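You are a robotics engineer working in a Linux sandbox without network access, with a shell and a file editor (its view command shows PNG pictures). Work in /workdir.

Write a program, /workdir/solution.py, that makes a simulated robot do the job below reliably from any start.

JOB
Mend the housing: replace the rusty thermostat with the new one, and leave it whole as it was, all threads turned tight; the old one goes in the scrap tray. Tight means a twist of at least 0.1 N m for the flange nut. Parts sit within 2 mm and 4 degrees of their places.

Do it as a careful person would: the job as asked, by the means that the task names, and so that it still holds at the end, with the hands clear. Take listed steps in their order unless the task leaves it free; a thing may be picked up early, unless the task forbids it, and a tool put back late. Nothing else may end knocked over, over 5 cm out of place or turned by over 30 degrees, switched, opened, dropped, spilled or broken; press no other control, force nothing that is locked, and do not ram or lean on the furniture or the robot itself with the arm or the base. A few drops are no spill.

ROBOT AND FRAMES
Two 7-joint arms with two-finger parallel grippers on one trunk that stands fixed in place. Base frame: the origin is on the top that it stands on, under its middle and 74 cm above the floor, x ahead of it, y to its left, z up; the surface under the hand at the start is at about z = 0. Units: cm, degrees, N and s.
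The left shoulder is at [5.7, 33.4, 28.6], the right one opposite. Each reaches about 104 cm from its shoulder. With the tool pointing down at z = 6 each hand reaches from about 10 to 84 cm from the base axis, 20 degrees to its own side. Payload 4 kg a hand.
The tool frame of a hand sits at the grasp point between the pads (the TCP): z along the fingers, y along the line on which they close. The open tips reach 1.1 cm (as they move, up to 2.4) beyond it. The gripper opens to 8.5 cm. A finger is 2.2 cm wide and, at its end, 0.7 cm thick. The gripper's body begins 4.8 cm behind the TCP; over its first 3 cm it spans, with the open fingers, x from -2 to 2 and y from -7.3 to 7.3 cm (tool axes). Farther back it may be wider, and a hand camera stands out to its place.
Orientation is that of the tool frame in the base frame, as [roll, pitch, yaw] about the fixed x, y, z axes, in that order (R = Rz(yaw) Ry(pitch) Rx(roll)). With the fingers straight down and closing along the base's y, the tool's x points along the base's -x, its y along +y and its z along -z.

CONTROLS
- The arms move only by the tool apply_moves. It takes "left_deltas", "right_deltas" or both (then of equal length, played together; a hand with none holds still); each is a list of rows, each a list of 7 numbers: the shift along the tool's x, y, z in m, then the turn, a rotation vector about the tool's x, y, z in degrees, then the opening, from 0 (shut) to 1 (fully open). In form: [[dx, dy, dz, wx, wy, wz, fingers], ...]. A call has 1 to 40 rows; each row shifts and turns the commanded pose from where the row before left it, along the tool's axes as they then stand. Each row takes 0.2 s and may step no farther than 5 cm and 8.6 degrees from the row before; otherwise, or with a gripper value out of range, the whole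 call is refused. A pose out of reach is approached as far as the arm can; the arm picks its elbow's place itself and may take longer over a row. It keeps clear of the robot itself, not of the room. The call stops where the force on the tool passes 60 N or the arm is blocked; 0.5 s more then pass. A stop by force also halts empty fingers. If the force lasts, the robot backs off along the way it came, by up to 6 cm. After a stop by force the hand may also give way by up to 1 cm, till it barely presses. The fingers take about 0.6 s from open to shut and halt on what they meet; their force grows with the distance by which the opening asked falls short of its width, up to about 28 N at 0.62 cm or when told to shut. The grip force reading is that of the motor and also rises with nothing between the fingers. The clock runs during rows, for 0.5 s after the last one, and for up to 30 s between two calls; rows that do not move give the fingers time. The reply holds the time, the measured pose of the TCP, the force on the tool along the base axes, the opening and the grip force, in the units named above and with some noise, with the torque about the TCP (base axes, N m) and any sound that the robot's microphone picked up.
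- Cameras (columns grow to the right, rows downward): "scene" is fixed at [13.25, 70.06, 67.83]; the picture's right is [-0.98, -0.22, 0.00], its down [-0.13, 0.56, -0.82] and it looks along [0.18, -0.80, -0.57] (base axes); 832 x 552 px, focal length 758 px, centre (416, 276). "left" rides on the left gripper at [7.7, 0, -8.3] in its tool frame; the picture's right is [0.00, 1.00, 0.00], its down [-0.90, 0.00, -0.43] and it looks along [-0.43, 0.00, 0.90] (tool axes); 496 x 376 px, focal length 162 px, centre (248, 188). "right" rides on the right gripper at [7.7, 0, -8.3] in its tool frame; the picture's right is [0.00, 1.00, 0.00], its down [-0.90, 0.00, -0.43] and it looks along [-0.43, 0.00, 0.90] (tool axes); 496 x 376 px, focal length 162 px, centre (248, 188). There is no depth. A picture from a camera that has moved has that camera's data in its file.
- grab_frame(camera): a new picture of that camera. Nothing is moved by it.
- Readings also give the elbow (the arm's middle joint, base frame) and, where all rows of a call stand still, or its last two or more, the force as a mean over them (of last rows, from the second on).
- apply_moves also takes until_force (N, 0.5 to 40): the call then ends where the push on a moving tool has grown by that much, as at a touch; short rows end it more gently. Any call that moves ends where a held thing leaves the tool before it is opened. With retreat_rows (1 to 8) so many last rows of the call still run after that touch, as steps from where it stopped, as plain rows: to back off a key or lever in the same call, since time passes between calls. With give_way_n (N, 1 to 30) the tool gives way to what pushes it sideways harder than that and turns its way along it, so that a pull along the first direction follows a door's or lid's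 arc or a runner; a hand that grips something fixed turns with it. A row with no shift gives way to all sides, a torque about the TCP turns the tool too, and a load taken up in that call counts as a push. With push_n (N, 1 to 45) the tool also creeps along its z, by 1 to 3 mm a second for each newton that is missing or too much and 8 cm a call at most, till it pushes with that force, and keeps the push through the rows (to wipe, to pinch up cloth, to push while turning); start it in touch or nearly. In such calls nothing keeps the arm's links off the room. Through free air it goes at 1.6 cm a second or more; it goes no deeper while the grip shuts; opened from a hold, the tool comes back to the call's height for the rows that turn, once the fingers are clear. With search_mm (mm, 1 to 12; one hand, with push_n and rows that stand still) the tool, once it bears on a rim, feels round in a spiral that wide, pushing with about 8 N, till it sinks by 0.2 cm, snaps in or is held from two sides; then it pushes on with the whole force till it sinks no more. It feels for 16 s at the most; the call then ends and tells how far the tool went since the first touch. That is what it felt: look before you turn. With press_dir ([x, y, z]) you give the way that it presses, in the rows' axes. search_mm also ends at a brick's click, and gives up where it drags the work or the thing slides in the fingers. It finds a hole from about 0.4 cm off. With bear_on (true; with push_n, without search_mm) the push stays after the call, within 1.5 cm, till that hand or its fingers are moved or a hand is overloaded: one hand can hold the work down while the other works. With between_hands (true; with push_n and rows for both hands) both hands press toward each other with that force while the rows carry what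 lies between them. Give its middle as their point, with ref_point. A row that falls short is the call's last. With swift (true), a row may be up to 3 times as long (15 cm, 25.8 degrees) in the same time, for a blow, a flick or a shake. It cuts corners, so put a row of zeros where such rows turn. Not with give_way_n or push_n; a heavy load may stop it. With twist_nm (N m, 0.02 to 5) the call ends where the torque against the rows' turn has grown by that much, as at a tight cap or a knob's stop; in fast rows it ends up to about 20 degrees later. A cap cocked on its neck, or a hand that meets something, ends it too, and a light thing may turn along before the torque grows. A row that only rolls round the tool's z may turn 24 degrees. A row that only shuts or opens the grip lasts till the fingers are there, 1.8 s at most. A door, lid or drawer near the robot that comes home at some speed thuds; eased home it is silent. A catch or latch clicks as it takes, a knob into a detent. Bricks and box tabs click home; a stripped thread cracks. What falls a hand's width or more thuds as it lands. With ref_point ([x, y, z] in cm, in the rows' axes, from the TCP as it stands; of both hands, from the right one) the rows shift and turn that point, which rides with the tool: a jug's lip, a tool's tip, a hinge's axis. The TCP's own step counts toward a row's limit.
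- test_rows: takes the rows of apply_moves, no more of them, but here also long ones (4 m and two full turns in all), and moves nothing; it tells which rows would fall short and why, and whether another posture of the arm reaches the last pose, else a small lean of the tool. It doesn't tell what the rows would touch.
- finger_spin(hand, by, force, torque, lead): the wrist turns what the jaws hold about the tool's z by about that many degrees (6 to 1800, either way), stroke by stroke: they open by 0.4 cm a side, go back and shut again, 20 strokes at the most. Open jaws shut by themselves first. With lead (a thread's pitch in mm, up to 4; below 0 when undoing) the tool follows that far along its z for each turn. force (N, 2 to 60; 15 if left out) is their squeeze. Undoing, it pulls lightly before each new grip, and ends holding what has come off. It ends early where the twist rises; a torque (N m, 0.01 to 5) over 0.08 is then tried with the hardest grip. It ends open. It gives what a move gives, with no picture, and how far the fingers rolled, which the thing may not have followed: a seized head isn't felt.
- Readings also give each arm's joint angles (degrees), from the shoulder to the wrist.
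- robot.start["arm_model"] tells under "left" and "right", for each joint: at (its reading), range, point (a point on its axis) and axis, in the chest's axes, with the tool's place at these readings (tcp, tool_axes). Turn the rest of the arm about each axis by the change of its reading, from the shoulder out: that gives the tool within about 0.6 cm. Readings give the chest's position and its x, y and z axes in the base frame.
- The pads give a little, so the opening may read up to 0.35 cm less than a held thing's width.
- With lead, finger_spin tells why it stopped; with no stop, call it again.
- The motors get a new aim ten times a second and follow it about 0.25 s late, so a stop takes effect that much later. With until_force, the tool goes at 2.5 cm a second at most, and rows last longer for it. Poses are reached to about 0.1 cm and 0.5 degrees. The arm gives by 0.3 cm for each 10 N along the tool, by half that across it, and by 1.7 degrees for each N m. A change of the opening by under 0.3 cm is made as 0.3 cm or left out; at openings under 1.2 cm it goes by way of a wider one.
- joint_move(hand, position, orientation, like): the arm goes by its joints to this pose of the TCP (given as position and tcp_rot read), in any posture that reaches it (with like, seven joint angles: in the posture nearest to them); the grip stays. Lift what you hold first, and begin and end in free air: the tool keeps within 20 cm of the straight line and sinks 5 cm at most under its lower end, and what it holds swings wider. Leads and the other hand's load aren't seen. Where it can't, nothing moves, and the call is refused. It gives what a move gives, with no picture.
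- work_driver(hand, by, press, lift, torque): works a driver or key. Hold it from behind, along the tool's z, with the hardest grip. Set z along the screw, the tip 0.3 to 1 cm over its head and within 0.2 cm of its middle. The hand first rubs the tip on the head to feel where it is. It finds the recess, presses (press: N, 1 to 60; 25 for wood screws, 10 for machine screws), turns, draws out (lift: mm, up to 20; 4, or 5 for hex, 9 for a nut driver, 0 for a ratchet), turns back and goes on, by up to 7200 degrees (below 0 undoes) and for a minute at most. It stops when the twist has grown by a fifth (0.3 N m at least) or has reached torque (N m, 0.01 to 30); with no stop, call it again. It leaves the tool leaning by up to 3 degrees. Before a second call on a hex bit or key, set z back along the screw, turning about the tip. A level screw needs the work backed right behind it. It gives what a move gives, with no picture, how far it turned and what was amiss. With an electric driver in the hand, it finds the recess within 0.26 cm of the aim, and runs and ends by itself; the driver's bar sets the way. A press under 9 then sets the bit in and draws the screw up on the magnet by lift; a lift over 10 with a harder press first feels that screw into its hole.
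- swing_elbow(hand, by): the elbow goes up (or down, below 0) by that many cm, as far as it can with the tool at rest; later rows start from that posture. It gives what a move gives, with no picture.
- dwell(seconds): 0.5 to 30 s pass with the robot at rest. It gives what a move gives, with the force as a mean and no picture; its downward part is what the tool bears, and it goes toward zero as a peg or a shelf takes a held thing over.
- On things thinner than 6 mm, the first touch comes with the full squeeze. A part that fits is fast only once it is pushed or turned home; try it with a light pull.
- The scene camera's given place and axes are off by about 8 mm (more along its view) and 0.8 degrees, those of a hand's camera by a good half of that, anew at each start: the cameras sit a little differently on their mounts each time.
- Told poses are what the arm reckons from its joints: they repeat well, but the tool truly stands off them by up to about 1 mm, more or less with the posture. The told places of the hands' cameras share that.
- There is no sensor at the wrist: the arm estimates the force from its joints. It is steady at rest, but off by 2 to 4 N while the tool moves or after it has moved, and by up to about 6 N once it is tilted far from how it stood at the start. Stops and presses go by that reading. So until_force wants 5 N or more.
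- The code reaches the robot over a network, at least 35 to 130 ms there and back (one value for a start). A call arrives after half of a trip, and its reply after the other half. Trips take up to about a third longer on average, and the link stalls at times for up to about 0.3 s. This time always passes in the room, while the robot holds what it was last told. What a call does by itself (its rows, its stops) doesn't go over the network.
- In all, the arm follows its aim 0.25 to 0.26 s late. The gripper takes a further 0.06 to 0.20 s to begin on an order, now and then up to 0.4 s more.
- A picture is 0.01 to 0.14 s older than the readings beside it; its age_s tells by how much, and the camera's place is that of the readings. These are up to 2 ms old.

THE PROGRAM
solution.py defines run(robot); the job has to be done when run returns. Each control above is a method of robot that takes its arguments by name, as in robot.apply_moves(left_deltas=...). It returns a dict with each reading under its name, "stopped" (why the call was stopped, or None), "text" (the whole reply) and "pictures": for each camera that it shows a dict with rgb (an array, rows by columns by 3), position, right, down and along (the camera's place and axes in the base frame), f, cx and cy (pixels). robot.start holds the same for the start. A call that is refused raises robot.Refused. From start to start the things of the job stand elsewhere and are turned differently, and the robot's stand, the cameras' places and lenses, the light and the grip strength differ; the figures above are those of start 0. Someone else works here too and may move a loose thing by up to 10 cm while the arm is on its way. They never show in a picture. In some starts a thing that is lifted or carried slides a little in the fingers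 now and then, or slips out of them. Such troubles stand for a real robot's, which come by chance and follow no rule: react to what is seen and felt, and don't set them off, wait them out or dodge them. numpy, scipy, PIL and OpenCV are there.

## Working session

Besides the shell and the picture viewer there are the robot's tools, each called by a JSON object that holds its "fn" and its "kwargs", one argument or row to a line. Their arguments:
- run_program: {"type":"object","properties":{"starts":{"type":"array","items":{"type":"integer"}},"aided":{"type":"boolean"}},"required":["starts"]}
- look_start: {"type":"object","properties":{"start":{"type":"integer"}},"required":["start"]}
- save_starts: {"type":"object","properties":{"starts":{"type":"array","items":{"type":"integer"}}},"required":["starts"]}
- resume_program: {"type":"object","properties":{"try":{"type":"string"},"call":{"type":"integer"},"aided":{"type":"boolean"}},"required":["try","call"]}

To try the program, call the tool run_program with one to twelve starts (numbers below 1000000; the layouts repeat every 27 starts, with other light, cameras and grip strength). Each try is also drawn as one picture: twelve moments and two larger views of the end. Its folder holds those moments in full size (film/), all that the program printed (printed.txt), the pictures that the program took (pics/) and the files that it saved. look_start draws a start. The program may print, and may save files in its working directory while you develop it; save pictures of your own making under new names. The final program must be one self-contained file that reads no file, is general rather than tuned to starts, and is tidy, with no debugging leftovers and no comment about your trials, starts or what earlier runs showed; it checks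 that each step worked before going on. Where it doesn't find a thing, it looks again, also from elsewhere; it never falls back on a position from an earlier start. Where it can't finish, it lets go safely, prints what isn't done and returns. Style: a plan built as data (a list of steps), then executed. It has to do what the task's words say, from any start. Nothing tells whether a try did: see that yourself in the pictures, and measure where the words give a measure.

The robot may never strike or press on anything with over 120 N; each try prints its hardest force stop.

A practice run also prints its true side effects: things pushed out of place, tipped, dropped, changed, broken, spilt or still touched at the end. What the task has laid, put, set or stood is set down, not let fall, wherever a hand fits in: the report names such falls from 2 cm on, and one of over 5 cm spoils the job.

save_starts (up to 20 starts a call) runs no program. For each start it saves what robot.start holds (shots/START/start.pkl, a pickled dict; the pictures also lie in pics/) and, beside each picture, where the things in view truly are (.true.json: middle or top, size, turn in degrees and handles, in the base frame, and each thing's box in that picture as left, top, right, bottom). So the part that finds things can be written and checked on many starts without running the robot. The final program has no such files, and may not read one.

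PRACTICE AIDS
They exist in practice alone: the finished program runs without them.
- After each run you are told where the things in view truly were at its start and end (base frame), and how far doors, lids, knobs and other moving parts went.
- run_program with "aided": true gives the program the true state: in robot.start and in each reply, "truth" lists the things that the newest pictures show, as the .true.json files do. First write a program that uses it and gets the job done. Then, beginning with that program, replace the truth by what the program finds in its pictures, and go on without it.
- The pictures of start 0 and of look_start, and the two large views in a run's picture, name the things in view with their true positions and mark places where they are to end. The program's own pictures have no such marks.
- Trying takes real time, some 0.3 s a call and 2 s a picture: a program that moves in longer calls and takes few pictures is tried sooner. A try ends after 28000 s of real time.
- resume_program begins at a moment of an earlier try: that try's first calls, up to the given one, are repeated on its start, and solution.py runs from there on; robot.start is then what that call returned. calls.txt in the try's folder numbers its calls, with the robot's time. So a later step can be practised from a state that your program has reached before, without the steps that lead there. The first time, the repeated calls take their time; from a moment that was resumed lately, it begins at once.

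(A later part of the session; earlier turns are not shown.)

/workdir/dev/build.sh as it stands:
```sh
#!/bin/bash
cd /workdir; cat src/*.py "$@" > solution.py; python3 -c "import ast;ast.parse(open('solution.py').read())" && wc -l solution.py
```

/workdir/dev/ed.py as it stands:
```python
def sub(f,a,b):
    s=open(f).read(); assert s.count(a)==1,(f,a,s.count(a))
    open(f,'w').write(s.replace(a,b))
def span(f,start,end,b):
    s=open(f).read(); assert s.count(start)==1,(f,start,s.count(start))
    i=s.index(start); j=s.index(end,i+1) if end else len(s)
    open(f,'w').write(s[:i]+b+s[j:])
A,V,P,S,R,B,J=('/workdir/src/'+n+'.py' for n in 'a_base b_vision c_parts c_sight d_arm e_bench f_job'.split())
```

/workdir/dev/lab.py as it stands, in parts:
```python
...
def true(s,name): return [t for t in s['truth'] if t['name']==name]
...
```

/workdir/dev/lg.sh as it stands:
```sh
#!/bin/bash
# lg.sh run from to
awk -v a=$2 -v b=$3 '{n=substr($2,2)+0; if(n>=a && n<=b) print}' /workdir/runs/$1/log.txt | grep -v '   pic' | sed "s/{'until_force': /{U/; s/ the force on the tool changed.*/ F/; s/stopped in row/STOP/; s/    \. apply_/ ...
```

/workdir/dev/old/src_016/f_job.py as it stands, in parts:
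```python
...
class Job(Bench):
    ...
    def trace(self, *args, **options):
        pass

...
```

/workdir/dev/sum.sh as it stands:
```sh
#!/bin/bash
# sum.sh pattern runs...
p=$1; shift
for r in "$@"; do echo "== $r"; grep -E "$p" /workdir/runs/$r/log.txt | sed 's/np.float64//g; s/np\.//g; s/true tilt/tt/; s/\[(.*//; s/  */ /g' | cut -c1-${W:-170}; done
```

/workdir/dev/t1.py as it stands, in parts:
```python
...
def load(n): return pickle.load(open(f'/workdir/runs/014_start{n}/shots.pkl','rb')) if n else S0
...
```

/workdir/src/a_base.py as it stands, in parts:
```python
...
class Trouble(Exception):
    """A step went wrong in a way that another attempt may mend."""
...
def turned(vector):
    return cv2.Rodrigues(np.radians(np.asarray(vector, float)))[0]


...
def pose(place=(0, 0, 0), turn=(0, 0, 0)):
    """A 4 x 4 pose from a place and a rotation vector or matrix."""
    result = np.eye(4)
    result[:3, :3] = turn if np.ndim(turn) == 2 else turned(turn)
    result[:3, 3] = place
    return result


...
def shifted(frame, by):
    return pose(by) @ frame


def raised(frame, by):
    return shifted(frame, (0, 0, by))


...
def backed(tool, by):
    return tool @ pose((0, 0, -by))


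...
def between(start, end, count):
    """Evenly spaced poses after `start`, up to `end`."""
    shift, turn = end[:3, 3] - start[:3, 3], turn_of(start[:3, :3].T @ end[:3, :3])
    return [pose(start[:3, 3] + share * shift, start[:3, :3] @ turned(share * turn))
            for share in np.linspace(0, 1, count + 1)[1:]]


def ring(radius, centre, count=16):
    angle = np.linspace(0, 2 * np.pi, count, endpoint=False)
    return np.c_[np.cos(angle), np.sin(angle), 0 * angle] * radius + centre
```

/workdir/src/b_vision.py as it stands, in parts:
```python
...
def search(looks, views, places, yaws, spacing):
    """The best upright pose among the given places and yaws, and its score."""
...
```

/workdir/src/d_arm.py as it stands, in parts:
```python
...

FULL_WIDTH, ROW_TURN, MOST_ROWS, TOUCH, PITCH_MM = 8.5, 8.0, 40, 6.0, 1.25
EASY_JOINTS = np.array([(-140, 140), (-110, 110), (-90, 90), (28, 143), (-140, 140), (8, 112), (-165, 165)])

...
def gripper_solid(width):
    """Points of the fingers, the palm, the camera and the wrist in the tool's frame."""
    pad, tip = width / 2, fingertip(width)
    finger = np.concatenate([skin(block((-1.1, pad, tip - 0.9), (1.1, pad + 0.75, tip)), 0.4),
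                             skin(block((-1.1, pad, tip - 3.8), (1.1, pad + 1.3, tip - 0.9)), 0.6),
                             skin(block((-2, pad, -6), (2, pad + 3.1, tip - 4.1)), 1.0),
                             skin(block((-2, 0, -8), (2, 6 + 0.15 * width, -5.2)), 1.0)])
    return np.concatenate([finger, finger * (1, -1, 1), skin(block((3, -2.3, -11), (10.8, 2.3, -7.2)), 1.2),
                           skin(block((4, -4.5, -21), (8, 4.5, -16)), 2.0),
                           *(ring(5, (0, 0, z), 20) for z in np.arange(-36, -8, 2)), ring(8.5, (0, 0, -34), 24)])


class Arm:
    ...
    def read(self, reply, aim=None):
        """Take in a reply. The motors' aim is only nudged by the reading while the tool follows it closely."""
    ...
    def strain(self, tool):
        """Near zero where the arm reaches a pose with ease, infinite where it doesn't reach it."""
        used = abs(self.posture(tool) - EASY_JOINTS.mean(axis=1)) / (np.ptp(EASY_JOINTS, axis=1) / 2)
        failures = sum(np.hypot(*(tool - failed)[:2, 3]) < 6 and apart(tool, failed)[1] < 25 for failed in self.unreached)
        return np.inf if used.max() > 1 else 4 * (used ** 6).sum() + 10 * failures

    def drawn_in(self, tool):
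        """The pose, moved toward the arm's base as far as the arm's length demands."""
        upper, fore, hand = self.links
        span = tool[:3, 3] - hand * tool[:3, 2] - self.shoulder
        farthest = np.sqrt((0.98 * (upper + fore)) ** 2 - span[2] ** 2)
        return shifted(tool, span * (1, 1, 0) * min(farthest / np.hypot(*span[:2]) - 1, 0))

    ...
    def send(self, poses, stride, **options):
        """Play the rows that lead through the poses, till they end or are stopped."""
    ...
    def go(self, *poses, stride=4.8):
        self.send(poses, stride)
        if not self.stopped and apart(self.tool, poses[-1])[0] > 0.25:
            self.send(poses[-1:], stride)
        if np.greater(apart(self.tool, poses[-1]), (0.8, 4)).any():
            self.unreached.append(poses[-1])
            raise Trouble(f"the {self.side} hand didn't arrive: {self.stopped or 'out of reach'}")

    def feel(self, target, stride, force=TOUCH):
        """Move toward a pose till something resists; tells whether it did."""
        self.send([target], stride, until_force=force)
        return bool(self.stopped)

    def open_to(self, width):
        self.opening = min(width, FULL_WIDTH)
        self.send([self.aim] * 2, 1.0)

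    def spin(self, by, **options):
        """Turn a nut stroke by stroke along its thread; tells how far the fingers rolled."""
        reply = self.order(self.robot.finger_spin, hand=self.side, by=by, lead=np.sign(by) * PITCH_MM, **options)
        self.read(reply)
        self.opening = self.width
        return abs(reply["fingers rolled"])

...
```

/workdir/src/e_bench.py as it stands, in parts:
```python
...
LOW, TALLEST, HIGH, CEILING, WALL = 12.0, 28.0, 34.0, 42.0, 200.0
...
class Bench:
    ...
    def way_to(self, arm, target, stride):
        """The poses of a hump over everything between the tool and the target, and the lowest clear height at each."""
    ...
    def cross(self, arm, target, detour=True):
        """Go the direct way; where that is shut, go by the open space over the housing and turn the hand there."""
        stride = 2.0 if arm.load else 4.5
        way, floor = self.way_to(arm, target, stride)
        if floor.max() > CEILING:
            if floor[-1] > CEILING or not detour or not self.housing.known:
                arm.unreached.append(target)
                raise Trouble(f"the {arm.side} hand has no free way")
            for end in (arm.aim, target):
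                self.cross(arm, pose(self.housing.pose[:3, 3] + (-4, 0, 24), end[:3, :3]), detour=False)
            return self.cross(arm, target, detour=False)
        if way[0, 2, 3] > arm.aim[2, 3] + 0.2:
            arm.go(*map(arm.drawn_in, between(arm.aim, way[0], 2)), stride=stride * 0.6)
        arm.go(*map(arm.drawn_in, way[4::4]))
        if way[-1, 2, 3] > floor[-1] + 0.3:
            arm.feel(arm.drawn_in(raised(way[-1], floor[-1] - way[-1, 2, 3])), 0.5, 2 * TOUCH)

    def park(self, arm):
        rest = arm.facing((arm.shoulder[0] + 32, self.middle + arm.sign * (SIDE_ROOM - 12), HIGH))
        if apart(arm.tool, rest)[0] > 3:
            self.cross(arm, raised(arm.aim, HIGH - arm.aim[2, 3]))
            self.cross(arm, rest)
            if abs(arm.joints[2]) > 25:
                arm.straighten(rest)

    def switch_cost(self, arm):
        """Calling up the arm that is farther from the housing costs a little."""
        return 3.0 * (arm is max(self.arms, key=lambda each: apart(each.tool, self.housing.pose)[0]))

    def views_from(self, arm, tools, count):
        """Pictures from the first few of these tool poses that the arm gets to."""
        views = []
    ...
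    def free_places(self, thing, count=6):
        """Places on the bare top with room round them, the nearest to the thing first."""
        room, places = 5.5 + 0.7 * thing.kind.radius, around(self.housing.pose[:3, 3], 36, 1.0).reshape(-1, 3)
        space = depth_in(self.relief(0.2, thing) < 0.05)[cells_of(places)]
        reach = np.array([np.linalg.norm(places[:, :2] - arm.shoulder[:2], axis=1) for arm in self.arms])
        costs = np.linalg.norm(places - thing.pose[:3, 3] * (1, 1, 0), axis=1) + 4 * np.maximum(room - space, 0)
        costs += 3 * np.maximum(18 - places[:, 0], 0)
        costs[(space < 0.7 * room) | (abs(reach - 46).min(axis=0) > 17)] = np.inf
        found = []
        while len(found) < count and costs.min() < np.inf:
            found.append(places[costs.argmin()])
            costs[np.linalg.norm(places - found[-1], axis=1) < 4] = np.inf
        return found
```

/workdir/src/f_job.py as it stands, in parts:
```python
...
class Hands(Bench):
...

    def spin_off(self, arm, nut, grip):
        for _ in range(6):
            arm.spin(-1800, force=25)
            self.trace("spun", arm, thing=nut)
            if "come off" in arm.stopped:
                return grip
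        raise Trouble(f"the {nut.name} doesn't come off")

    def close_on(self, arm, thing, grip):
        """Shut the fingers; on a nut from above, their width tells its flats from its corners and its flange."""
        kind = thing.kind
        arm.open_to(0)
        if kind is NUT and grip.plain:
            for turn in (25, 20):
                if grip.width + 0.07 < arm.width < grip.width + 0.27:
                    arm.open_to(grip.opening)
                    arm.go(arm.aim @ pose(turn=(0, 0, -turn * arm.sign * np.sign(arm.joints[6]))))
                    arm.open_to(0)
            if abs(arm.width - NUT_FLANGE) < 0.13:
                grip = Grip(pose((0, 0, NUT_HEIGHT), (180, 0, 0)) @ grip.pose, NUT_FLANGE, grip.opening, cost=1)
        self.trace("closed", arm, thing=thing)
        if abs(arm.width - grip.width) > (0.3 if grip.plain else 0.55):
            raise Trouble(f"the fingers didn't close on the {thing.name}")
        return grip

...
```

```bash
cd /workdir && W=175 dev/sum.sh 'TROUBLE|GONE|BLOB|EXAMINED|SPUN|CHECKED' 026_start65 | head -24; grep -n "finger" runs/026_start65/log.txt | sed -n 4,11p | cut -c1-330; W=175 dev/sum.sh 'TROUBLE|GONE|BLOB|EXAMINED|CHOSE|LET GO' 026_start72 | tail -22 | head -14
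```

```text
== 026_start65
 90.9 #57 BLOB new thermostat est [20.09 23.78 1.98] -0 tilt 0 score 0.32 
 104.5 #63 TROUBLE the right hand has no free way []
 112.1 #69 EXAMINED new thermostat est [20.35 22.77 0. ] 144 tilt 0 score 0.79 {'views': 4}
 197.8 #75 SPUN r first nut est [35.91 10.85 9.9 ] 0 tilt 0 w 2.11 
 265.9 #76 SPUN r first nut est [35.91 10.85 9.9 ] 0 tilt 0 w 2.0 
 341.7 #77 SPUN r first nut est [35.91 10.85 9.9 ] 0 tilt 0 w 1.28 
 442.1 #92 SPUN r second nut est [35.94 1.25 9.9 ] 0 tilt 0 w 2.11 
 504.6 #93 SPUN r second nut est [35.94 1.25 9.9 ] 0 tilt 0 w 0.0 
 506.7 #94 SPUN r second nut est [35.94 1.25 9.9 ] 0 tilt 0 w 0.0 
 508.9 #95 SPUN r second nut est [35.94 1.25 9.9 ] 0 tilt 0 w 0.0 
 511.0 #96 SPUN r second nut est [35.94 1.25 9.9 ] 0 tilt 0 w 0.0 
 513.1 #97 SPUN r second nut est [35.94 1.25 9.9 ] 0 tilt 0 w 0.0 
 513.1 #97 TROUBLE the second nut doesn't come off []
 593.2 #104 SPUN r second nut est [35.94 1.25 9.9 ] 0 tilt 0 w 1.63 
 720.9 #176 CHECKED new thermostat est [35.92 6.05 4.7 ] 90 tilt 0 score 0.78 
 752.8 #196 CHECKED outlet est [35.92 6.05 7.5 ] 0 tilt 0 score 0.48 
 770.6 #203 GONE first nut est [31.02 23.02 0. ] -86 tilt 0 
 770.6 #203 TROUBLE the first nut isn't where it was []
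 777.6 #208 BLOB first nut est [37.27 26.96 0.47] -0 tilt 0 score 0.57 
 808.5 #227 EXAMINED first nut est [37.33 26.99 0. ] 92 tilt 0 score 1.09 {'views': 4}
 895.7 #245 SPUN l first nut est [35.91 10.85 9.9 ] 0 tilt 0 w 2.0 {'rolled': 830.0}
 965.0 #246 SPUN l first nut est [35.91 10.85 9.9 ] 0 tilt 0 w 2.0 {'rolled': 890.0}
 1003.5 #247 SPUN l first nut est [35.91 10.85 9.9 ] 0 tilt 0 w 2.0 {'rolled': 322.0}
109:  442.1 #92    . finger r 0 {'by': -1800, 'lead': np.float64(-1.25), 'force': 25} [36.04  1.33 13.29] [-180.   -0. -100.] w 2.11 F [-1.7  1.2 -0.2] Tz 0.1 j [-70 165]  fingers rolled: -920.0
111:  504.6 #93    . finger r 0 {'by': -1800, 'lead': np.float64(-1.25), 'force': 25} [35.96  1.29 13.97] [-180.    1.   80.] w 0.0 F [-1.7  1.1 -1.3] Tz 0.05 j [-22  17] the grip shut on nothing fingers rolled: -540.0
113:  506.7 #94    . finger r 0 {'by': -1800, 'lead': np.float64(-1.25), 'force': 25} [35.96  1.28 13.97] [-180.    1.   80.] w 0.0 F [-1.8  0.9 -1.7] Tz 0.05 j [-22  17] the jaws are shut, and hold nothing fingers rolled: 0.0
115:  508.9 #95    . finger r 0 {'by': -1800, 'lead': np.float64(-1.25), 'force': 25} [35.96  1.28 13.97] [-180.    1.   80.] w 0.0 F [-1.7  0.7 -1.7] Tz 0.04 j [-22  17] the jaws are shut, and hold nothing fingers rolled: 0.0
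117:  511.0 #96    . finger r 0 {'by': -1800, 'lead': np.float64(-1.25), 'force': 25} [35.96  1.28 13.97] [-180.    1.   80.] w 0.0 F [-1.6  0.7 -1.7] Tz 0.06 j [-22  17] the jaws are shut, and hold nothing fingers rolled: 0.0
119:  513.1 #97    . finger r 0 {'by': -1800, 'lead': np.float64(-1.25), 'force': 25} [35.96  1.28 13.97] [-180.    1.   80.] w 0.0 F [-1.6  0.9 -1.6] Tz 0.05 j [-22  17] the jaws are shut, and hold nothing fingers rolled: 0.0
129:  593.2 #104    . finger r 0 {'by': -1800, 'lead': np.float64(-1.25), 'force': 25} [35.95  1.32 13.68] [-179.    0. -100.] w 1.63 F [-1.6 -1.5 -2.2] Tz 0.1 j [-66 168] it has come off its thread and is still held fingers rolled: -860.0
313:  895.7 #245    . finger l 0 {'by': 1800, 'lead': np.float64(1.25), 'force': 20, 'torque': 0.15} [35.98 10.84 12.98] [180.  -0.  94.] w 2.0 F [-1.6  0.8 -0.4] Tz -0.26 j [-78 175]  fingers rolled: 830.0
 569.4 #117 LET GO l outlet est [26.01 -5.62 0. ] -29 tilt 0 w 5.12 score 0.97 
 569.4 #117 CHOSE outlet est [26.01 -5.62 0. ] -29 tilt 0 {'starts': 4, 'cost': (0.4782981749350089), 'grip': (3.0, (180.0), (0.0))}
 569.4 #117 CHOSE rusty thermostat est [31.02 15.99 4.7 ] 90 tilt 0 {'starts': 4, 'cost': (8.219984617515962), 'grip': (1.2, (180.0), (0.0))}
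 591.3 #127 TROUBLE the right hand has no free way []
 601.9 #136 LET GO r rusty thermostat est [18.98 5.04 0. ] 94 tilt 0 w 3.01 score 0.82 
 601.9 #136 CHOSE rusty thermostat est [18.98 5.04 0. ] 94 tilt 0 {'starts': 4, 'cost': (0.5608980545741982), 'grip': (1.2, (180.0), (0.0))}
 601.9 #136 CHOSE rusty thermostat est [18.98 5.04 0. ] 94 tilt 0 {'starts': 4, 'cost': (4.70450937175556), 'grip': (1.2, (180.0), (0.0))}
 617.8 #150 LET GO r rusty thermostat est [11.86 18.73 0.4 ] 78 tilt 0 w 3.01 score 0.79 
 617.8 #150 CHOSE new thermostat est [28.46 41.64 0. ] -122 tilt 0 {'starts': 4, 'cost': inf, 'grip': None}
 617.8 #150 CHOSE new thermostat est [28.46 41.64 0. ] -122 tilt 0 {'starts': 4, 'cost': inf, 'grip': None}
 617.8 #150 CHOSE new thermostat est [28.46 41.64 0. ] -122 tilt 0 {'starts': 3336, 'cost': (5.3272572073757285), 'grip': (5.4, (149.99999999999997), (1.500000284591215))}
 642.4 #168 LET GO r new thermostat est [33.08 44.09 0. ] -118 tilt 0 w 7.13 score 0.87 
 659.7 #177 BLOB new thermostat est [31.94 44.73 1.98] -0 tilt 0 score 0.69 
 672.3 #186 EXAMINED new thermostat est [33.04 44.08 0. ] -95 tilt 0 score 1.02 {'views': 4}
```

```bash
cd /workdir && python3 - <<'EOF'
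import glob,re,json,numpy as np
for r in sorted(glob.glob('runs/026_*')+glob.glob('runs/025_start5[1-7]')):
    out=[]
    for l in open(r+'/log.txt'):
        if "'by': -1800" in l:
            z=re.search(r'\} \[\s*(\S+)\s+(\S+)\s+(\S+?)\s*\]',l).group(3); w=re.search(r' w (\S+)',l).group(1); ro=re.search(r'rolled: (\S+)',l).group(1)
            out.append(f"{z}/{float(ro):.0f}"+(f"/OFF w{w} |" if 'come off' in l else ''))
    print(r[5:],*out)
rows=[]
for s in range(27):
    d={}
    for f in glob.glob(f'shots/{s}/pics/*.true.json'):
        j=json.load(open(f)); j=j if isinstance(j,list) else j.get('things',j)
        for t in j:
            if 'centre' in t: d[t['name']]=t['centre']
    f=lambda c: c and round(min(np.hypot(c[0]-x,c[1]-y) for x,y in ((5.7,33.4),(5.7,-33.4),(0,0))),1)
    rows.append((s,f(d.get('new thermostat')),f(d.get('scrap tray'))))
print(str(rows).replace('np.float64',''))
EOF
grep -h -B1 "didn't arrive" runs/02[1-6]*/log.txt | grep apply | sed 's/.*apply_//; s/ w .*j / /' | cut -c1-120 | sort | uniq -c | sort -rn | head -20
```

```text
025_start51 12.9/-930 13.16/-720 13.88/-540/OFF w1.29 | 12.97/-930 13.21/-720 13.95/-540/OFF w1.29 |
025_start52 12.99/-930 13.29/-720 14.05/-540/OFF w1.27 | 13.17/-930 13.56/-720 14.18/-540/OFF w1.27 |
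025_start53 13.03/-790 13.22/-720 13.93/-720/OFF w1.29 | 12.96/-950 13.24/-720 13.86/-540/OFF w1.29 | 12.94/-791 13.16/-720 13.94/-720/OFF w1.29 |
025_start54 12.95/-741 13.31/-710 13.96/-720/OFF w1.28 | 12.82/-920 13.06/-720 13.82/-540/OFF w1.28 |
025_start55 13.05/-920 13.34/-720 14.07/-540/OFF w1.29 | 12.99/-930 13.28/-720 13.98/-540/OFF w1.29 |
025_start56 12.83/-761 13.04/-720 13.86/-720/OFF w1.29 | 12.88/-940 13.18/-720 13.85/-540/OFF w1.29 |
025_start57 12.86/-741 13.12/-710 14.01/-720/OFF w1.28 | 12.93/-920 13.14/-720 13.83/-540/OFF w1.28 |
026_start55 12.96/-741 13.21/-720 13.98/-720/OFF w1.29 | 12.95/-930 13.21/-720 13.88/-540/OFF w1.29 |
026_start62 13.08/-800 13.34/-720 14.08/-720/OFF w1.28 | 13.1/-960 13.31/-720 13.99/-540/OFF w1.28 |
026_start63 12.76/-721 13.02/-720 13.33/-720 13.85/-180/OFF w1.29 | 12.9/-910 13.17/-720 13.86/-540/OFF w1.29 |
026_start64 12.9/-930 13.15/-710 13.82/-540/OFF w1.27 | 12.94/-940 13.14/-720 13.77/-540/OFF w1.27 |
026_start65 13.26/-920 13.82/-710 14.58/-600/OFF w1.28 | 13.29/-920 13.97/-540 13.97/0 13.97/0 13.97/0 13.97/0 13.68/-860/OFF w1.63 |
026_start66 12.81/-731 13.05/-720 13.76/-720/OFF w1.27 | 12.97/-920 13.26/-720 13.99/-540/OFF w1.27 |
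026_start67 12.84/-741 13.14/-710 13.95/-720/OFF w1.27 | 12.96/-920 13.22/-720 13.92/-540/OFF w1.27 |
026_start68 12.97/-900 13.21/-720 13.99/-720/OFF w1.27 | 12.95/-910 13.24/-720 13.92/-540/OFF w1.27 |
026_start69 12.88/-761 13.04/-720 13.86/-720/OFF w1.27 | 12.83/-790 13.1/-720 13.9/-720/OFF w1.27 |
026_start70 12.92/-760 13.16/-720 13.87/-720/OFF w1.28 | 12.91/-970 13.12/-720 13.81/-540/OFF w1.28 |
026_start71 13.01/-920 13.39/-710 14.06/-540/OFF w1.27 | 13.1/-920 13.45/-720 14.13/-540/OFF w1.27 |
026_start72 12.95/-940 13.17/-720 13.84/-540/OFF w1.27 | 12.98/-790 13.29/-720 14.09/-730/OFF w1.27 |
[(0, (25.4), (23.9)), (1, (20.4), (17.6)), (2, (17.3), (17.8)), (3, (12.3), (21.9)), (4, (31.3), (19.7)), (5, (21.4), (16.3)), (6, (27.5), (28.3)), (7, (24.8), (37.3)), (8, (42.0), (37.9)), (9, (28.6), (17.3)), (10, (12.3), (29.0)), (11, (18.2), (22.7)), (12, (26.5), (38.2)), (13, (17.6), (23.8)), (14, (21.1), (31.3)), (15, (26.2), (39.8)), (16, (34.7), (40.0)), (17, (21.0), (34.0)), (18, (24.2), None), (19, (36.1), (25.4)), (20, (21.1), (38.1)), (21, (28.5), (27.4)), (22, (24.3), (24.4)), (23, (21.3), (34.3)), (24, (29.6), (21.1)), (25, (25.8), (19.4)), (26, (22.4), (39.7))]
    101  r 11 {} [38.27 22.96 11.19] [180. -65.   0.] [  29 -130] 
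     21  r 1 {} [16.06 24.61 12.46] [180.  -0.  84.] [-50 -22] 
      9  r 2 {} [16.06 24.61 12.46] [180.  -0.  84.] [-50 -22] 
      4  r 3 {} [ 9.11 15.37 33.14] [145.  35. 151.] [-51  18] 
      2  r 1 {} [16.05 24.61 12.46] [180.  -0.  84.] [-50 -22] 
      1  r 6 {} [31.22 28.79 24.97] [-159.  -25.  -42.] [ -52 -139] 
      1  r 6 {} [31.06 28.78 25.26] [-159.  -25.  -42.] [ -51 -139] 
      1  r 6 {} [31.   28.83 25.09] [-158.  -25.  -42.] [ -51 -140] 
      1  r 6 {} [30.93 28.72 25.  ] [-158.  -25.  -42.] [ -51 -140] 
      1  r 5 {} [ 9.97 19.48 12.94] [-180.    0.  150.] [-44  38] 
      1  r 4 {} [16.94 26.76 22.79] [180.   0.  30.] [-55 -71] 
      1  r 3 {} [ 9.12 15.37 33.14] [145.  35. 151.] [-51  18] 
      1  r 3 {} [ 9.11 15.37 33.16] [145.  35. 151.] [-51  18] 
      1  r 3 {} [ 9.11 15.37 33.15] [145.  35. 151.] [-51  18] 
      1  r 2 {} [16.05 24.61 12.46] [180.  -0.  84.] [-50 -22] 
      1  r 2 {} [ 19.22 -11.52  30.84] [-156.   63.  106.] [56 57] 
      1  r 2 {} [ 19.2  -11.67  31.14] [-156.   63.  106.] [60 60] 
      1  r 12 {} [ 9.13 15.38 32.8 ] [145.  35. 151.] [-51  17] 
      1  r 12 {} [ 8.99 15.44 32.66] [144.  35. 151.] [-52  16] 
      1  r 1 {} [30.77 22.87 22.16] [179.  28. 139.] [-15  58] 
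```

```bash
cd /workdir && cat > /tmp/e6.py <<'EOF'
exec(open('/workdir/dev/ed.py').read())
sub(R,''', ring(8.5, (0, 0, -34), 24)])''','''])''')
sub(R,'''        return np.inf if used.max() > 1 else 4 * (used ** 6).sum() + 10 * failures
''','''        crowding = max(ELBOW_ROOM - np.linalg.norm(self.clearing(backed(tool, self.links[2]))), 0)
        return np.inf if used.max() > 1 else 4 * (used ** 6).sum() + 10 * failures + crowding / 2

    def clearing(self, tool):
        """The level vector from the other arm's base to a pose."""
        return (tool[:3, 3] - self.shoulder * (1, -1, 1)) * (1, 1, 0)
''')
sub(R,'''FULL_WIDTH, ROW_TURN, MOST_ROWS, TOUCH, PITCH_MM = 8.5, 8.0, 40, 6.0, 1.25
''','''FULL_WIDTH, ROW_TURN, MOST_ROWS, TOUCH, PITCH_MM, ELBOW_ROOM = 8.5, 8.0, 40, 6.0, 1.25, 19.0
''')
span(B,'''        if way[0, 2, 3] > arm.aim[2, 3] + 0.2:''','''    def park(''','''        try:
            if way[0, 2, 3] > arm.aim[2, 3] + 0.2:
                arm.go(*map(arm.drawn_in, between(arm.aim, way[0], 2)), stride=stride * 0.6)
            arm.go(*map(arm.drawn_in, way[4::4]))
        except Trouble:
            self.give_room(arm)
            raise
        if way[-1, 2, 3] > floor[-1] + 0.3:
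            arm.feel(arm.drawn_in(raised(way[-1], floor[-1] - way[-1, 2, 3])), 0.5, 2 * TOUCH)

    def give_room(self, arm):
        """Step away from the other arm's base, if the hand is near it: there the arms hinder each other."""
        away = arm.clearing(arm.aim)
        if np.linalg.norm(away) < ELBOW_ROOM:
            for turn in (0, 45, -45):
                way, floor = self.way_to(arm, shifted(arm.aim, turned((0, 0, turn)) @ away * 0.45), 2.0)
                if floor.max() < max(arm.aim[2, 3], LOW) + 0.5:
                    return arm.send(list(way[4::4]), 2.0, until_force=2 * TOUCH)

''')
sub(B,'''        costs += 3 * np.maximum(18 - places[:, 0], 0)
''','''        costs += 3 * np.maximum(18 - places[:, 0], 0) + 3 * np.maximum(ELBOW_ROOM + 2 - reach.min(axis=0), 0)
''')
span(J,'''    def spin_off(self, arm, nut, grip):''','''    def close_on(''','''    def spin_off(self, arm, nut, grip):
        """Spin a nut off its stud; fingers that creep up faster than it rises are brought down again."""
        start = arm.aim
        for rise in (0.25, 0.5, 0.75, 0.75, 0.75, 0.75):
            arm.spin(-1800, force=25)
            self.trace("spun", arm, thing=nut)
            if "come off" in arm.stopped:
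                return grip
            excess = arm.aim[2, 3] - start[2, 3] - rise
            if excess > 0.2:
                arm.open_to(2.2)
                arm.feel(raised(arm.aim, -excess), 0.2)
        raise Trouble(f"the {nut.name} doesn't come off")

''')
EOF
python3 /tmp/e6.py && dev/build.sh dev/harness.py && timeout 300 python3 dev/dry.py 2>&1 | cut -c1-130 | head -2; dev/lg.sh 026_start72 122 128 | cut -c1-150
```

```text
1688 solution.py
    chose {'starts': 12, 'cost': np.float64(4.365458471960362), 'grip': (1.28, np.float64(180.0), np.float64(0.0))}
first nut right 0.16754150390625 [array([32., 23.,  0.]), array([40., 23.,  0.]), array([23., 11.,  0.]), array([36., 24.,  0.]), 
 584.7 #122 r 15 {} [31. 15.89 16.56] [-180. 0. 90.] w 3.04 F [ 0.5 1.4 -2. ] Tz -0.11 j [-8 23] 
 585.8 #123 r 3 {U12.0} [31.03 15.87 15.12] [-180. 0. 90.] w 3.04 F [ 0.3 1.3 -0.1] Tz 0.15 j [-8 23] 
 586.7 #125 r 1 {} [31.02 15.87 15.14] [-180. 0. 90.] w 3.04 F [ 0.3 1.3 -0.2] Tz 0.15 j [-8 23] 
 590.0 #126 r 10 {U6.0} [30.95 16.02 10.28] [-180. 0. 90.] w 3.04 F [ 1. 0.3 -0.5] Tz 0.03 j [-8 22] 
 591.3 #127 r 2 {} [30.96 15.93 10.24] [-180. 0. 90.] w 1.21 F [ 0.8 0.2 -0.6] Tz 0.03 j [-8 22] 
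 591.3 #127 CLOSED r rusty thermostat est [31.02 15.99 4.7 ] 90 tilt 0 w 1.21 
 591.3 #127 TROUBLE the right hand has no free way []
 592.8 #128 r 4 {} [30.99 15.97 14.43] [-180. 0. 90.] w 1.21 F [ 0.3 0.5 -3.4] Tz -0.08 j [-9 23] 
```

{"fn": "run_program", "kwargs": {
  "starts": [64,65,72,84,91,73,74,75,76,77,111,118]
}}

```text
start 64: the program ran to its end; ended at 1175 s after 264 calls; force stops 0; side effects: none; picture: runs/027_start64/film.png
truly, at the start (base frame, cm): new thermostat middle [17.2, 29.0, 2.3], turned 18.0 degrees; water outlet middle [24.8, 11.0, 11.5], turned -90.0 degrees; flange nut middle [26.0, 15.8, 10.5], turned -90.0 degrees; flange nut middle [26.0, 6.2, 10.5], turned -90.0 degrees; scrap tray top [29.5, -16.9, 0.4], turned -115.0 degrees; leaflet middle [54.2, -1.3, 13.3], turned -93.0 degrees; scrap tray middle [29.5, -16.9, 1.5], turned -115.0 degrees
truly, at the end (base frame, cm): water outlet middle [24.8, 11.0, 11.5], turned -90.0 degrees; flange nut middle [26.0, 15.8, 10.5], turned -56.0 degrees; flange nut middle [26.0, 6.2, 10.5], turned -40.0 degrees; rusty thermostat middle [29.5, -16.3, 2.7], turned -115.0 degrees; scrap tray top [29.5, -16.9, 0.4], turned -115.0 degrees; rust loosener can middle [65.2, -31.0, 11.0], turned -95.0 degrees; thread seal bottle middle [64.0, -43.5, 8.7], turned -81.0 degrees; scrap tray middle [29.5, -16.9, 1.5], turned -115.0 degrees
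To put the outlet back: the outlet isn't where it was.
end 1174.7 s, 264 calls, 59 pictures, cpu 16

start 65: the program ran to its end; ended at 1167 s after 255 calls; force stops 0; side effects: none; picture: runs/027_start65/film.png
truly, at the start (base frame, cm): new thermostat middle [20.4, 22.7, 2.3], turned -152.0 degrees; water outlet middle [34.8, 6.0, 11.5], turned -90.0 degrees; flange nut middle [36.0, 10.8, 10.5], turned -90.0 degrees; flange nut middle [36.0, 1.2, 10.5], turned -90.0 degrees; scrap tray top [19.6, -15.5, 0.4], turned -58.0 degrees; leaflet middle [58.6, 0.9, 13.3], turned -89.0 degrees
truly, at the end (base frame, cm): new thermostat middle [36.0, 5.9, 7.0], turned -90.0 degrees; water outlet middle [34.8, 6.0, 11.5], turned -90.0 degrees; flange nut middle [36.0, 10.8, 10.5], turned -24.0 degrees; flange nut middle [36.0, 1.2, 10.5], turned -11.0 degrees; rusty thermostat middle [20.2, -15.1, 2.7], turned -117.0 degrees; scrap tray top [19.6, -15.5, 0.4], turned -58.0 degrees; rust loosener can middle [75.2, -36.0, 11.0], turned -95.0 degrees; thread seal bottle middle [74.0, -48.5, 8.7], turned -81.0 degrees
end 1166.5 s, 255 calls, 54 pictures, cpu 10

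start 72: the program ran to its end; ended at 1192 s after 290 calls; force stops 0; side effects: none; picture: runs/027_start72/film.png
truly, at the start (base frame, cm): new thermostat middle [28.4, 41.7, 2.3], turned -122.0 degrees; water outlet middle [29.8, 16.0, 11.5], turned -90.0 degrees; flange nut middle [31.0, 20.8, 10.5], turned -90.0 degrees; flange nut middle [31.0, 11.2, 10.5], turned -90.0 degrees; scrap tray top [11.4, 18.7, 0.4], turned 81.0 degrees; leaflet middle [53.9, 28.7, 13.3], turned -106.0 degrees
truly, at the end (base frame, cm): water outlet middle [29.8, 16.0, 11.5], turned -90.0 degrees; flange nut middle [31.0, 20.8, 10.5], turned -84.0 degrees; flange nut middle [31.0, 11.2, 10.5], turned 18.0 degrees; rusty thermostat middle [12.0, 18.7, 2.7], turned -97.0 degrees; scrap tray top [11.4, 18.7, 0.4], turned 81.0 degrees
To put the rusty thermostat in the tray: the right hand has no free way.
end 1191.7 s, 290 calls, 66 pictures, cpu 16

start 84: the program ran to its end; ended at 1152 s after 252 calls; force stops 0; side effects: none; picture: runs/027_start84/film.png
truly, at the start (base frame, cm): new thermostat middle [13.8, 24.1, 2.3], turned 107.0 degrees; water outlet middle [34.8, 6.0, 11.5], turned -90.0 degrees; flange nut middle [36.0, 10.8, 10.5], turned -90.0 degrees; flange nut middle [36.0, 1.2, 10.5], turned -90.0 degrees; scrap tray top [20.6, -17.3, 0.4], turned -57.0 degrees; leaflet middle [59.4, 6.5, 13.3], turned -99.0 degrees; scrap tray middle [20.6, -17.3, 1.5], turned -57.0 degrees
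truly, at the end (base frame, cm): water outlet middle [34.8, 6.0, 11.5], turned -91.0 degrees; flange nut middle [36.0, 10.8, 10.5], turned -23.0 degrees; flange nut middle [36.0, 1.2, 10.5], turned -9.0 degrees; rusty thermostat middle [21.2, -16.5, 2.7], turned -119.0 degrees; scrap tray top [20.6, -17.3, 0.4], turned -57.0 degrees; rust loosener can middle [75.2, -36.0, 11.0], turned -95.0 degrees; thread seal bottle middle [74.0, -48.5, 8.7], turned -81.0 degrees
end 1152.0 s, 252 calls, 54 pictures, cpu 11

start 91: the program ran to its end; ended at 1124 s after 236 calls; force stops 0; side effects: none; picture: runs/027_start91/film.png
truly, at the start (base frame, cm): new thermostat middle [17.2, 29.0, 2.3], turned 18.0 degrees; water outlet middle [24.8, 11.0, 11.5], turned -90.0 degrees; flange nut middle [26.0, 15.8, 10.5], turned -90.0 degrees; flange nut middle [26.0, 6.2, 10.5], turned -90.0 degrees; scrap tray top [29.5, -16.9, 0.4], turned -115.0 degrees; leaflet middle [54.2, -1.3, 13.3], turned -93.0 degrees; scrap tray middle [29.5, -16.9, 1.5], turned -115.0 degrees; rust loosener can middle [65.2, -31.0, 11.0], turned -95.0 degrees
truly, at the end (base frame, cm): new thermostat middle [26.0, 11.0, 7.0], turned 90.0 degrees; water outlet middle [24.8, 11.0, 11.5], turned -90.0 degrees; flange nut middle [26.0, 15.8, 10.5], turned -52.0 degrees; flange nut middle [26.0, 6.2, 10.5], turned -41.0 degrees; rusty thermostat middle [29.3, -16.4, 2.7], turned -115.0 degrees; scrap tray top [29.5, -16.9, 0.4], turned -115.0 degrees; rust loosener can middle [65.2, -31.0, 11.0], turned -95.0 degrees; thread seal bottle middle [64.0, -43.5, 8.7], turned -81.0 degrees; scrap tray middle [29.5, -16.9, 1.5], turned -115.0 degrees
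end 1123.5 s, 236 calls, 52 pictures, cpu 10

start 73: the program ran to its end; ended at 1104 s after 236 calls; force stops 0; side effects: none; picture: runs/027_start73/film.png
truly, at the start (base frame, cm): new thermostat middle [39.3, 20.1, 2.3], turned -49.0 degrees; water outlet middle [29.8, 6.0, 11.5], turned -90.0 degrees; flange nut middle [31.0, 10.8, 10.5], turned -90.0 degrees; flange nut middle [31.0, 1.2, 10.5], turned -90.0 degrees; scrap tray top [21.7, -13.2, 0.4], turned -57.0 degrees; leaflet middle [60.2, 0.0, 13.3], turned -81.0 degrees; scrap tray middle [21.7, -13.2, 1.5], turned -57.0 degrees
truly, at the end (base frame, cm): water outlet middle [29.8, 5.9, 11.5], turned -90.0 degrees; flange nut middle [31.0, 10.8, 10.5], turned -31.0 degrees; flange nut middle [31.0, 1.2, 10.5], turned -12.0 degrees; rusty thermostat middle [21.9, -12.8, 2.7], turned -117.0 degrees; scrap tray top [21.7, -13.2, 0.4], turned -57.0 degrees; rust loosener can middle [70.2, -36.0, 11.0], turned -95.0 degrees
end 1104.0 s, 236 calls, 54 pictures, cpu 10

start 74: the program ran to its end; ended at 1104 s after 240 calls; force stops 0; side effects: none; picture: runs/027_start74/film.png
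truly, at the start (base frame, cm): new thermostat middle [15.7, 14.8, 2.3], turned -160.0 degrees; water outlet middle [34.8, 1.0, 11.5], turned -90.0 degrees; flange nut middle [36.0, 5.8, 10.5], turned -90.0 degrees; flange nut middle [36.0, -3.8, 10.5], turned -90.0 degrees; scrap tray top [40.6, -18.2, 0.4], turned -60.0 degrees; scrap tray middle [40.6, -18.2, 1.5], turned -60.0 degrees; leaflet middle [64.8, -0.7, 13.3], turned -82.0 degrees
truly, at the end (base frame, cm): new thermostat middle [36.0, 0.9, 7.0], turned -90.0 degrees; water outlet middle [34.8, 1.1, 11.5], turned -90.0 degrees; flange nut middle [36.0, 5.8, 10.5], turned -50.0 degrees; flange nut middle [36.0, -3.8, 10.5], turned -35.0 degrees; rusty thermostat middle [40.6, -17.7, 2.7], turned -120.0 degrees; scrap tray top [40.6, -18.2, 0.4], turned -60.0 degrees
end 1104.2 s, 240 calls, 54 pictures, cpu 11

start 75: the program ran to its end; ended at 1173 s after 267 calls; force stops 0; side effects: none; picture: runs/027_start75/film.png
truly, at the start (base frame, cm): new thermostat middle [33.9, 37.2, 2.3], turned 30.0 degrees; water outlet middle [34.8, 16.0, 11.5], turned -90.0 degrees; flange nut middle [36.0, 20.8, 10.5], turned -90.0 degrees; flange nut middle [36.0, 11.2, 10.5], turned -90.0 degrees; scrap tray top [27.4, -0.8, 0.4], turned -101.0 degrees; leaflet middle [63.4, 7.3, 13.3], turned -87.0 degrees; scrap tray middle [27.4, -0.8, 1.5], turned -101.0 degrees
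truly, at the end (base frame, cm): water outlet middle [34.8, 16.1, 11.5], turned -90.0 degrees; flange nut middle [36.0, 20.8, 10.5], turned -79.0 degrees; flange nut middle [36.0, 11.2, 10.5], turned -5.0 degrees; rusty thermostat middle [27.3, -0.1, 2.7], turned -86.0 degrees; scrap tray top [27.4, -0.8, 0.4], turned -101.0 degrees; rust loosener can middle [75.2, -26.0, 11.0], turned -95.0 degrees; thread seal bottle middle [74.0, -38.5, 8.7], turned -81.0 degrees
end 1173.1 s, 267 calls, 58 pictures, cpu 11

start 76: the program ran to its end; ended at 1274 s after 346 calls; force stops 0; side effects: none; picture: runs/027_start76/film.png
truly, at the start (base frame, cm): new thermostat middle [24.1, 3.0, 2.3], turned -51.0 degrees; water outlet middle [34.8, 1.0, 11.5], turned -90.0 degrees; flange nut middle [36.0, 5.8, 10.5], turned -90.0 degrees; flange nut middle [36.0, -3.8, 10.5], turned -90.0 degrees; scrap tray top [20.6, -14.1, 0.4], turned -54.0 degrees; leaflet middle [59.9, -12.1, 13.3], turned -98.0 degrees; scrap tray middle [20.6, -14.1, 1.5], turned -54.0 degrees
truly, at the end (base frame, cm): new thermostat middle [36.0, 1.0, 7.0], turned -90.0 degrees; water outlet middle [34.8, 1.1, 11.5], turned -90.0 degrees; flange nut middle [36.0, 5.8, 10.5], turned -51.0 degrees; flange nut middle [36.0, -3.8, 10.5], turned -53.0 degrees; rusty thermostat middle [20.8, -13.7, 2.7], turned -113.0 degrees; scrap tray top [20.6, -14.1, 0.4], turned -54.0 degrees; rust loosener can middle [75.2, -41.0, 11.0], turned -95.0 degrees; thread seal bottle middle [74.0, -53.5, 8.7], turned -81.0 degrees
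To seat the new thermostat: the new thermostat slipped out.
end 1273.9 s, 346 calls, 92 pictures, cpu 22

start 77: the program ran to its end; ended at 1139 s after 240 calls; force stops 0; side effects: none; picture: runs/027_start77/film.png
truly, at the start (base frame, cm): new thermostat middle [20.6, 5.3, 2.3], turned 137.0 degrees; water outlet middle [34.8, 1.0, 11.5], turned -90.0 degrees; flange nut middle [36.0, 5.8, 10.5], turned -90.0 degrees; flange nut middle [36.0, -3.8, 10.5], turned -90.0 degrees; scrap tray top [39.1, -25.4, 0.4], turned -126.0 degrees; leaflet middle [62.0, 13.2, 13.3], turned -105.0 degrees; scrap tray middle [39.1, -25.4, 1.5], turned -126.0 degrees
truly, at the end (base frame, cm): new thermostat middle [36.0, 1.0, 7.0], turned 90.0 degrees; water outlet middle [34.9, 1.0, 11.5], turned -90.0 degrees; flange nut middle [36.0, 5.8, 10.5], turned -51.0 degrees; flange nut middle [36.0, -3.8, 10.5], turned 80.0 degrees; rusty thermostat middle [39.1, -24.9, 2.7], turned -125.0 degrees; scrap tray top [39.1, -25.4, 0.4], turned -126.0 degrees; scrap tray middle [39.1, -25.4, 1.5], turned -126.0 degrees
end 1138.9 s, 240 calls, 54 pictures, cpu 10

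start 111: the program ran to its end; ended at 1169 s after 254 calls; force stops 0; side effects: none; picture: runs/027_start111/film.png
truly, at the start (base frame, cm): new thermostat middle [13.8, 24.1, 2.3], turned 107.0 degrees; water outlet middle [34.8, 6.0, 11.5], turned -90.0 degrees; flange nut middle [36.0, 10.8, 10.5], turned -90.0 degrees; flange nut middle [36.0, 1.2, 10.5], turned -90.0 degrees; scrap tray top [20.6, -17.3, 0.4], turned -57.0 degrees; leaflet middle [59.4, 6.5, 13.3], turned -99.0 degrees
truly, at the end (base frame, cm): water outlet middle [34.8, 6.0, 11.5], turned -90.0 degrees; flange nut middle [36.0, 10.8, 10.5], turned -23.0 degrees; flange nut middle [36.0, 1.2, 10.5], turned -39.0 degrees; rusty thermostat middle [21.1, -16.6, 2.7], turned -118.0 degrees; scrap tray top [20.6, -17.3, 0.4], turned -57.0 degrees; rust loosener can middle [75.2, -36.0, 11.0], turned -95.0 degrees
end 1168.5 s, 254 calls, 54 pictures, cpu 11

start 118: the program ran to its end; ended at 1113 s after 240 calls; force stops 0; side effects: none; picture: runs/027_start118/film.png
truly, at the start (base frame, cm): new thermostat middle [17.2, 29.0, 2.3], turned 18.0 degrees; water outlet middle [24.8, 11.0, 11.5], turned -90.0 degrees; flange nut middle [26.0, 15.8, 10.5], turned -90.0 degrees; flange nut middle [26.0, 6.2, 10.5], turned -90.0 degrees; scrap tray top [29.5, -16.9, 0.4], turned -115.0 degrees; leaflet middle [54.2, -1.3, 13.3], turned -93.0 degrees; scrap tray middle [29.5, -16.9, 1.5], turned -115.0 degrees
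truly, at the end (base frame, cm): new thermostat middle [26.1, 11.0, 7.0], turned 90.0 degrees; water outlet middle [24.8, 11.0, 11.5], turned -90.0 degrees; flange nut middle [26.0, 15.8, 10.5], turned -51.0 degrees; flange nut middle [26.0, 6.2, 10.5], turned -11.0 degrees; rusty thermostat middle [29.5, -16.4, 2.7], turned -115.0 degrees; scrap tray top [29.5, -16.9, 0.4], turned -115.0 degrees; rust loosener can middle [65.2, -31.0, 11.0], turned -95.0 degrees; thread seal bottle middle [64.0, -43.5, 8.7], turned -81.0 degrees; scrap tray middle [29.5, -16.9, 1.5], turned -115.0 degrees
end 1112.6 s, 240 calls, 52 pictures, cpu 10
```

```bash
cd /workdir && W=165 dev/sum.sh 'TROUBLE|GONE|BLOB|EXAMINED|HOVER|CLOSED|CHOSE|LET GO|HOLD|LOWERED|CHECKED' 027_start76 | sed "s/CHOSE\(.*\).'starts.:/CH\1/; s/new thermostat/NT/" | awk '/LET GO . rusty/{f=1} f' | head -44
```

```text
 600.1 #142 LET GO l rusty thermostat est [ 20.74 -13.76 0.4 ] 73 tilt 0 w 3.0 score 0.85 
 600.1 #142 CH NT est [24.05 3.02 0. ] -49 tilt 0  4, 'cost': (1.8419873413519716), 'grip': (1.2, (179.99999879258172), (0.0))}
 600.1 #142 CH NT est [24.05 3.02 0. ] -49 tilt 0  4, 'cost': (4.834994375174356), 'grip': (1.2, (179.99999879258172), (0.0))}
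 604.8 #146 HOVER l NT est [24.13 3.01 0. ] -53 tilt 0 w 3.0 score 0.66 
 609.6 #149 CLOSED l NT est [24.13 3.01 0. ] -53 tilt 0 w 1.2 
 612.2 #151 TROUBLE the NT slipped out []
 617.8 #156 BLOB NT est [36.17 0.97 6.68] -0 tilt 0 score 0.56 
 631.0 #165 EXAMINED NT est [37.79 -0.75 3.94] 18 tilt 72 score 0.24 {'views': 4}
 631.0 #165 BLOB NT est [28.55 -1.57 1.98] -0 tilt 0 score 0.28 
 645.1 #174 EXAMINED NT est [29.35 -1.56 1.4 ] 23 tilt 69 score 0.26 {'views': 4}
 675.5 #191 BLOB NT est [44.64 -2.42 1.98] -0 tilt 0 score 0.17 
 688.7 #201 EXAMINED NT est [31.19 -3.68 0.6 ] -51 tilt 0 score -0.05 {'views': 4}
 716.4 #217 CH NT est [29.35 -1.56 1.4 ] 23 tilt 69  0, 'cost': inf, 'grip': None}
 716.4 #217 CH NT est [29.35 -1.56 1.4 ] 23 tilt 69  500, 'cost': (12.06115016826401), 'grip': (5.4, (166.03418651075734), (7.24999999999999
 728.3 #223 CLOSED r NT est [29.35 -1.56 1.4 ] 23 tilt 69 w 5.36 
 738.1 #230 LOWERED r NT est [23.25 2.46 0.41] 60 tilt 15 w 5.36 
 740.4 #233 LET GO r NT est [24.12 3.6 0.41] 62 tilt 15 w 7.16 score 0.16 
 747.8 #238 BLOB NT est [21.78 1.82 1.98] -0 tilt 0 score 0.61 
 758.9 #247 EXAMINED NT est [23.12 2.27 0. ] -143 tilt 0 score 0.69 {'views': 4}
 758.9 #247 CH NT est [23.13 2.25 0. ] -105 tilt 0  4, 'cost': (0.858332013188999), 'grip': (1.2, (180.0), (0.0))}
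 758.9 #247 CH NT est [23.13 2.25 0. ] -105 tilt 0  4, 'cost': (4.234998368164524), 'grip': (1.2, (180.0), (0.0))}
 763.5 #250 HOVER r NT est [23.17 2.25 0. ] -103 tilt 0 w 3.04 score 0.80 
 768.5 #253 CLOSED r NT est [23.17 2.25 0. ] -103 tilt 0 w 1.2 
 771.8 #256 HOLD r NT est [36.01 0.94 8.67] -90 tilt 0 w 1.2 score 0.48 
 778.9 #260 LOWERED r NT est [35.99 1.01 4.7 ] -90 tilt 0 w 1.2 
 787.3 #266 CHECKED NT est [35.99 1.01 4.7 ] 90 tilt 0 score 0.82 
 787.3 #266 CH outlet est [18.94 14.58 0. ] 30 tilt 0  4, 'cost': (0.5568630733507509), 'grip': (3.0, (180.0), (0.0))}
 787.3 #266 CH outlet est [18.94 14.58 0. ] 30 tilt 0  4, 'cost': (5.943883240877512), 'grip': (3.0, (180.0), (0.0))}
 789.9 #268 HOVER r outlet est [18.9 14.61 0. ] 30 tilt 0 w 5.12 score 0.94 
 795.0 #271 CLOSED r outlet est [18.9 14.61 0. ] 30 tilt 0 w 3.0 
 799.1 #274 HOLD r outlet est [36.09 0.9 11.9 ] 0 tilt 0 w 3.0 score 0.93 
 807.6 #279 LOWERED r outlet est [35.99 1.01 7.5 ] 0 tilt 0 w 3.0 
 815.3 #286 CHECKED outlet est [35.99 1.01 7.5 ] 0 tilt 0 score 0.58 
 815.3 #286 CH first nut est [41.07 17.89 0. ] -120 tilt 0  12, 'cost': (0.25042133413260814), 'grip': (1.28, (180.0), (0.0))}
 815.3 #286 CH first nut est [41.07 17.89 0. ] -120 tilt 0  12, 'cost': (4.405213649428864), 'grip': (1.28, (180.0), (0.0))}
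 821.6 #290 HOVER r first nut est [41.08 17.96 0. ] -120 tilt 0 w 2.56 score 0.74 
 826.3 #293 CLOSED r first nut est [41.08 17.96 0. ] -120 tilt 0 w 1.28 
 830.1 #296 HOLD r first nut est [35.9 5.82 12.11] -120 tilt 0 w 1.28 score 0.70 
 834.3 #299 LOWERED r first nut est [35.97 5.81 10.7 ] -120 tilt 0 w 1.28 
 1040.2 #314 CHECKED first nut est [35.97 5.81 9.9 ] 0 tilt 0 score 0.50 
 1040.2 #314 CH second nut est [ 43.03 -16.12 0. ] -152 tilt 0  12, 'cost': (0.664026306649514), 'grip': (1.28, (180.0), (0.0))}
 1040.2 #314 CH second nut est [ 43.03 -16.12 0. ] -152 tilt 0  12, 'cost': (4.96774738549373), 'grip': (1.28, (180.0), (0.0))}
 1046.4 #318 HOVER r second nut est [ 43.06 -16.01 0. ] -148 tilt 0 w 2.64 score 0.73 
 1051.1 #321 CLOSED r second nut est [ 43.06 -16.01 0. ] -148 tilt 0 w 1.32 
```

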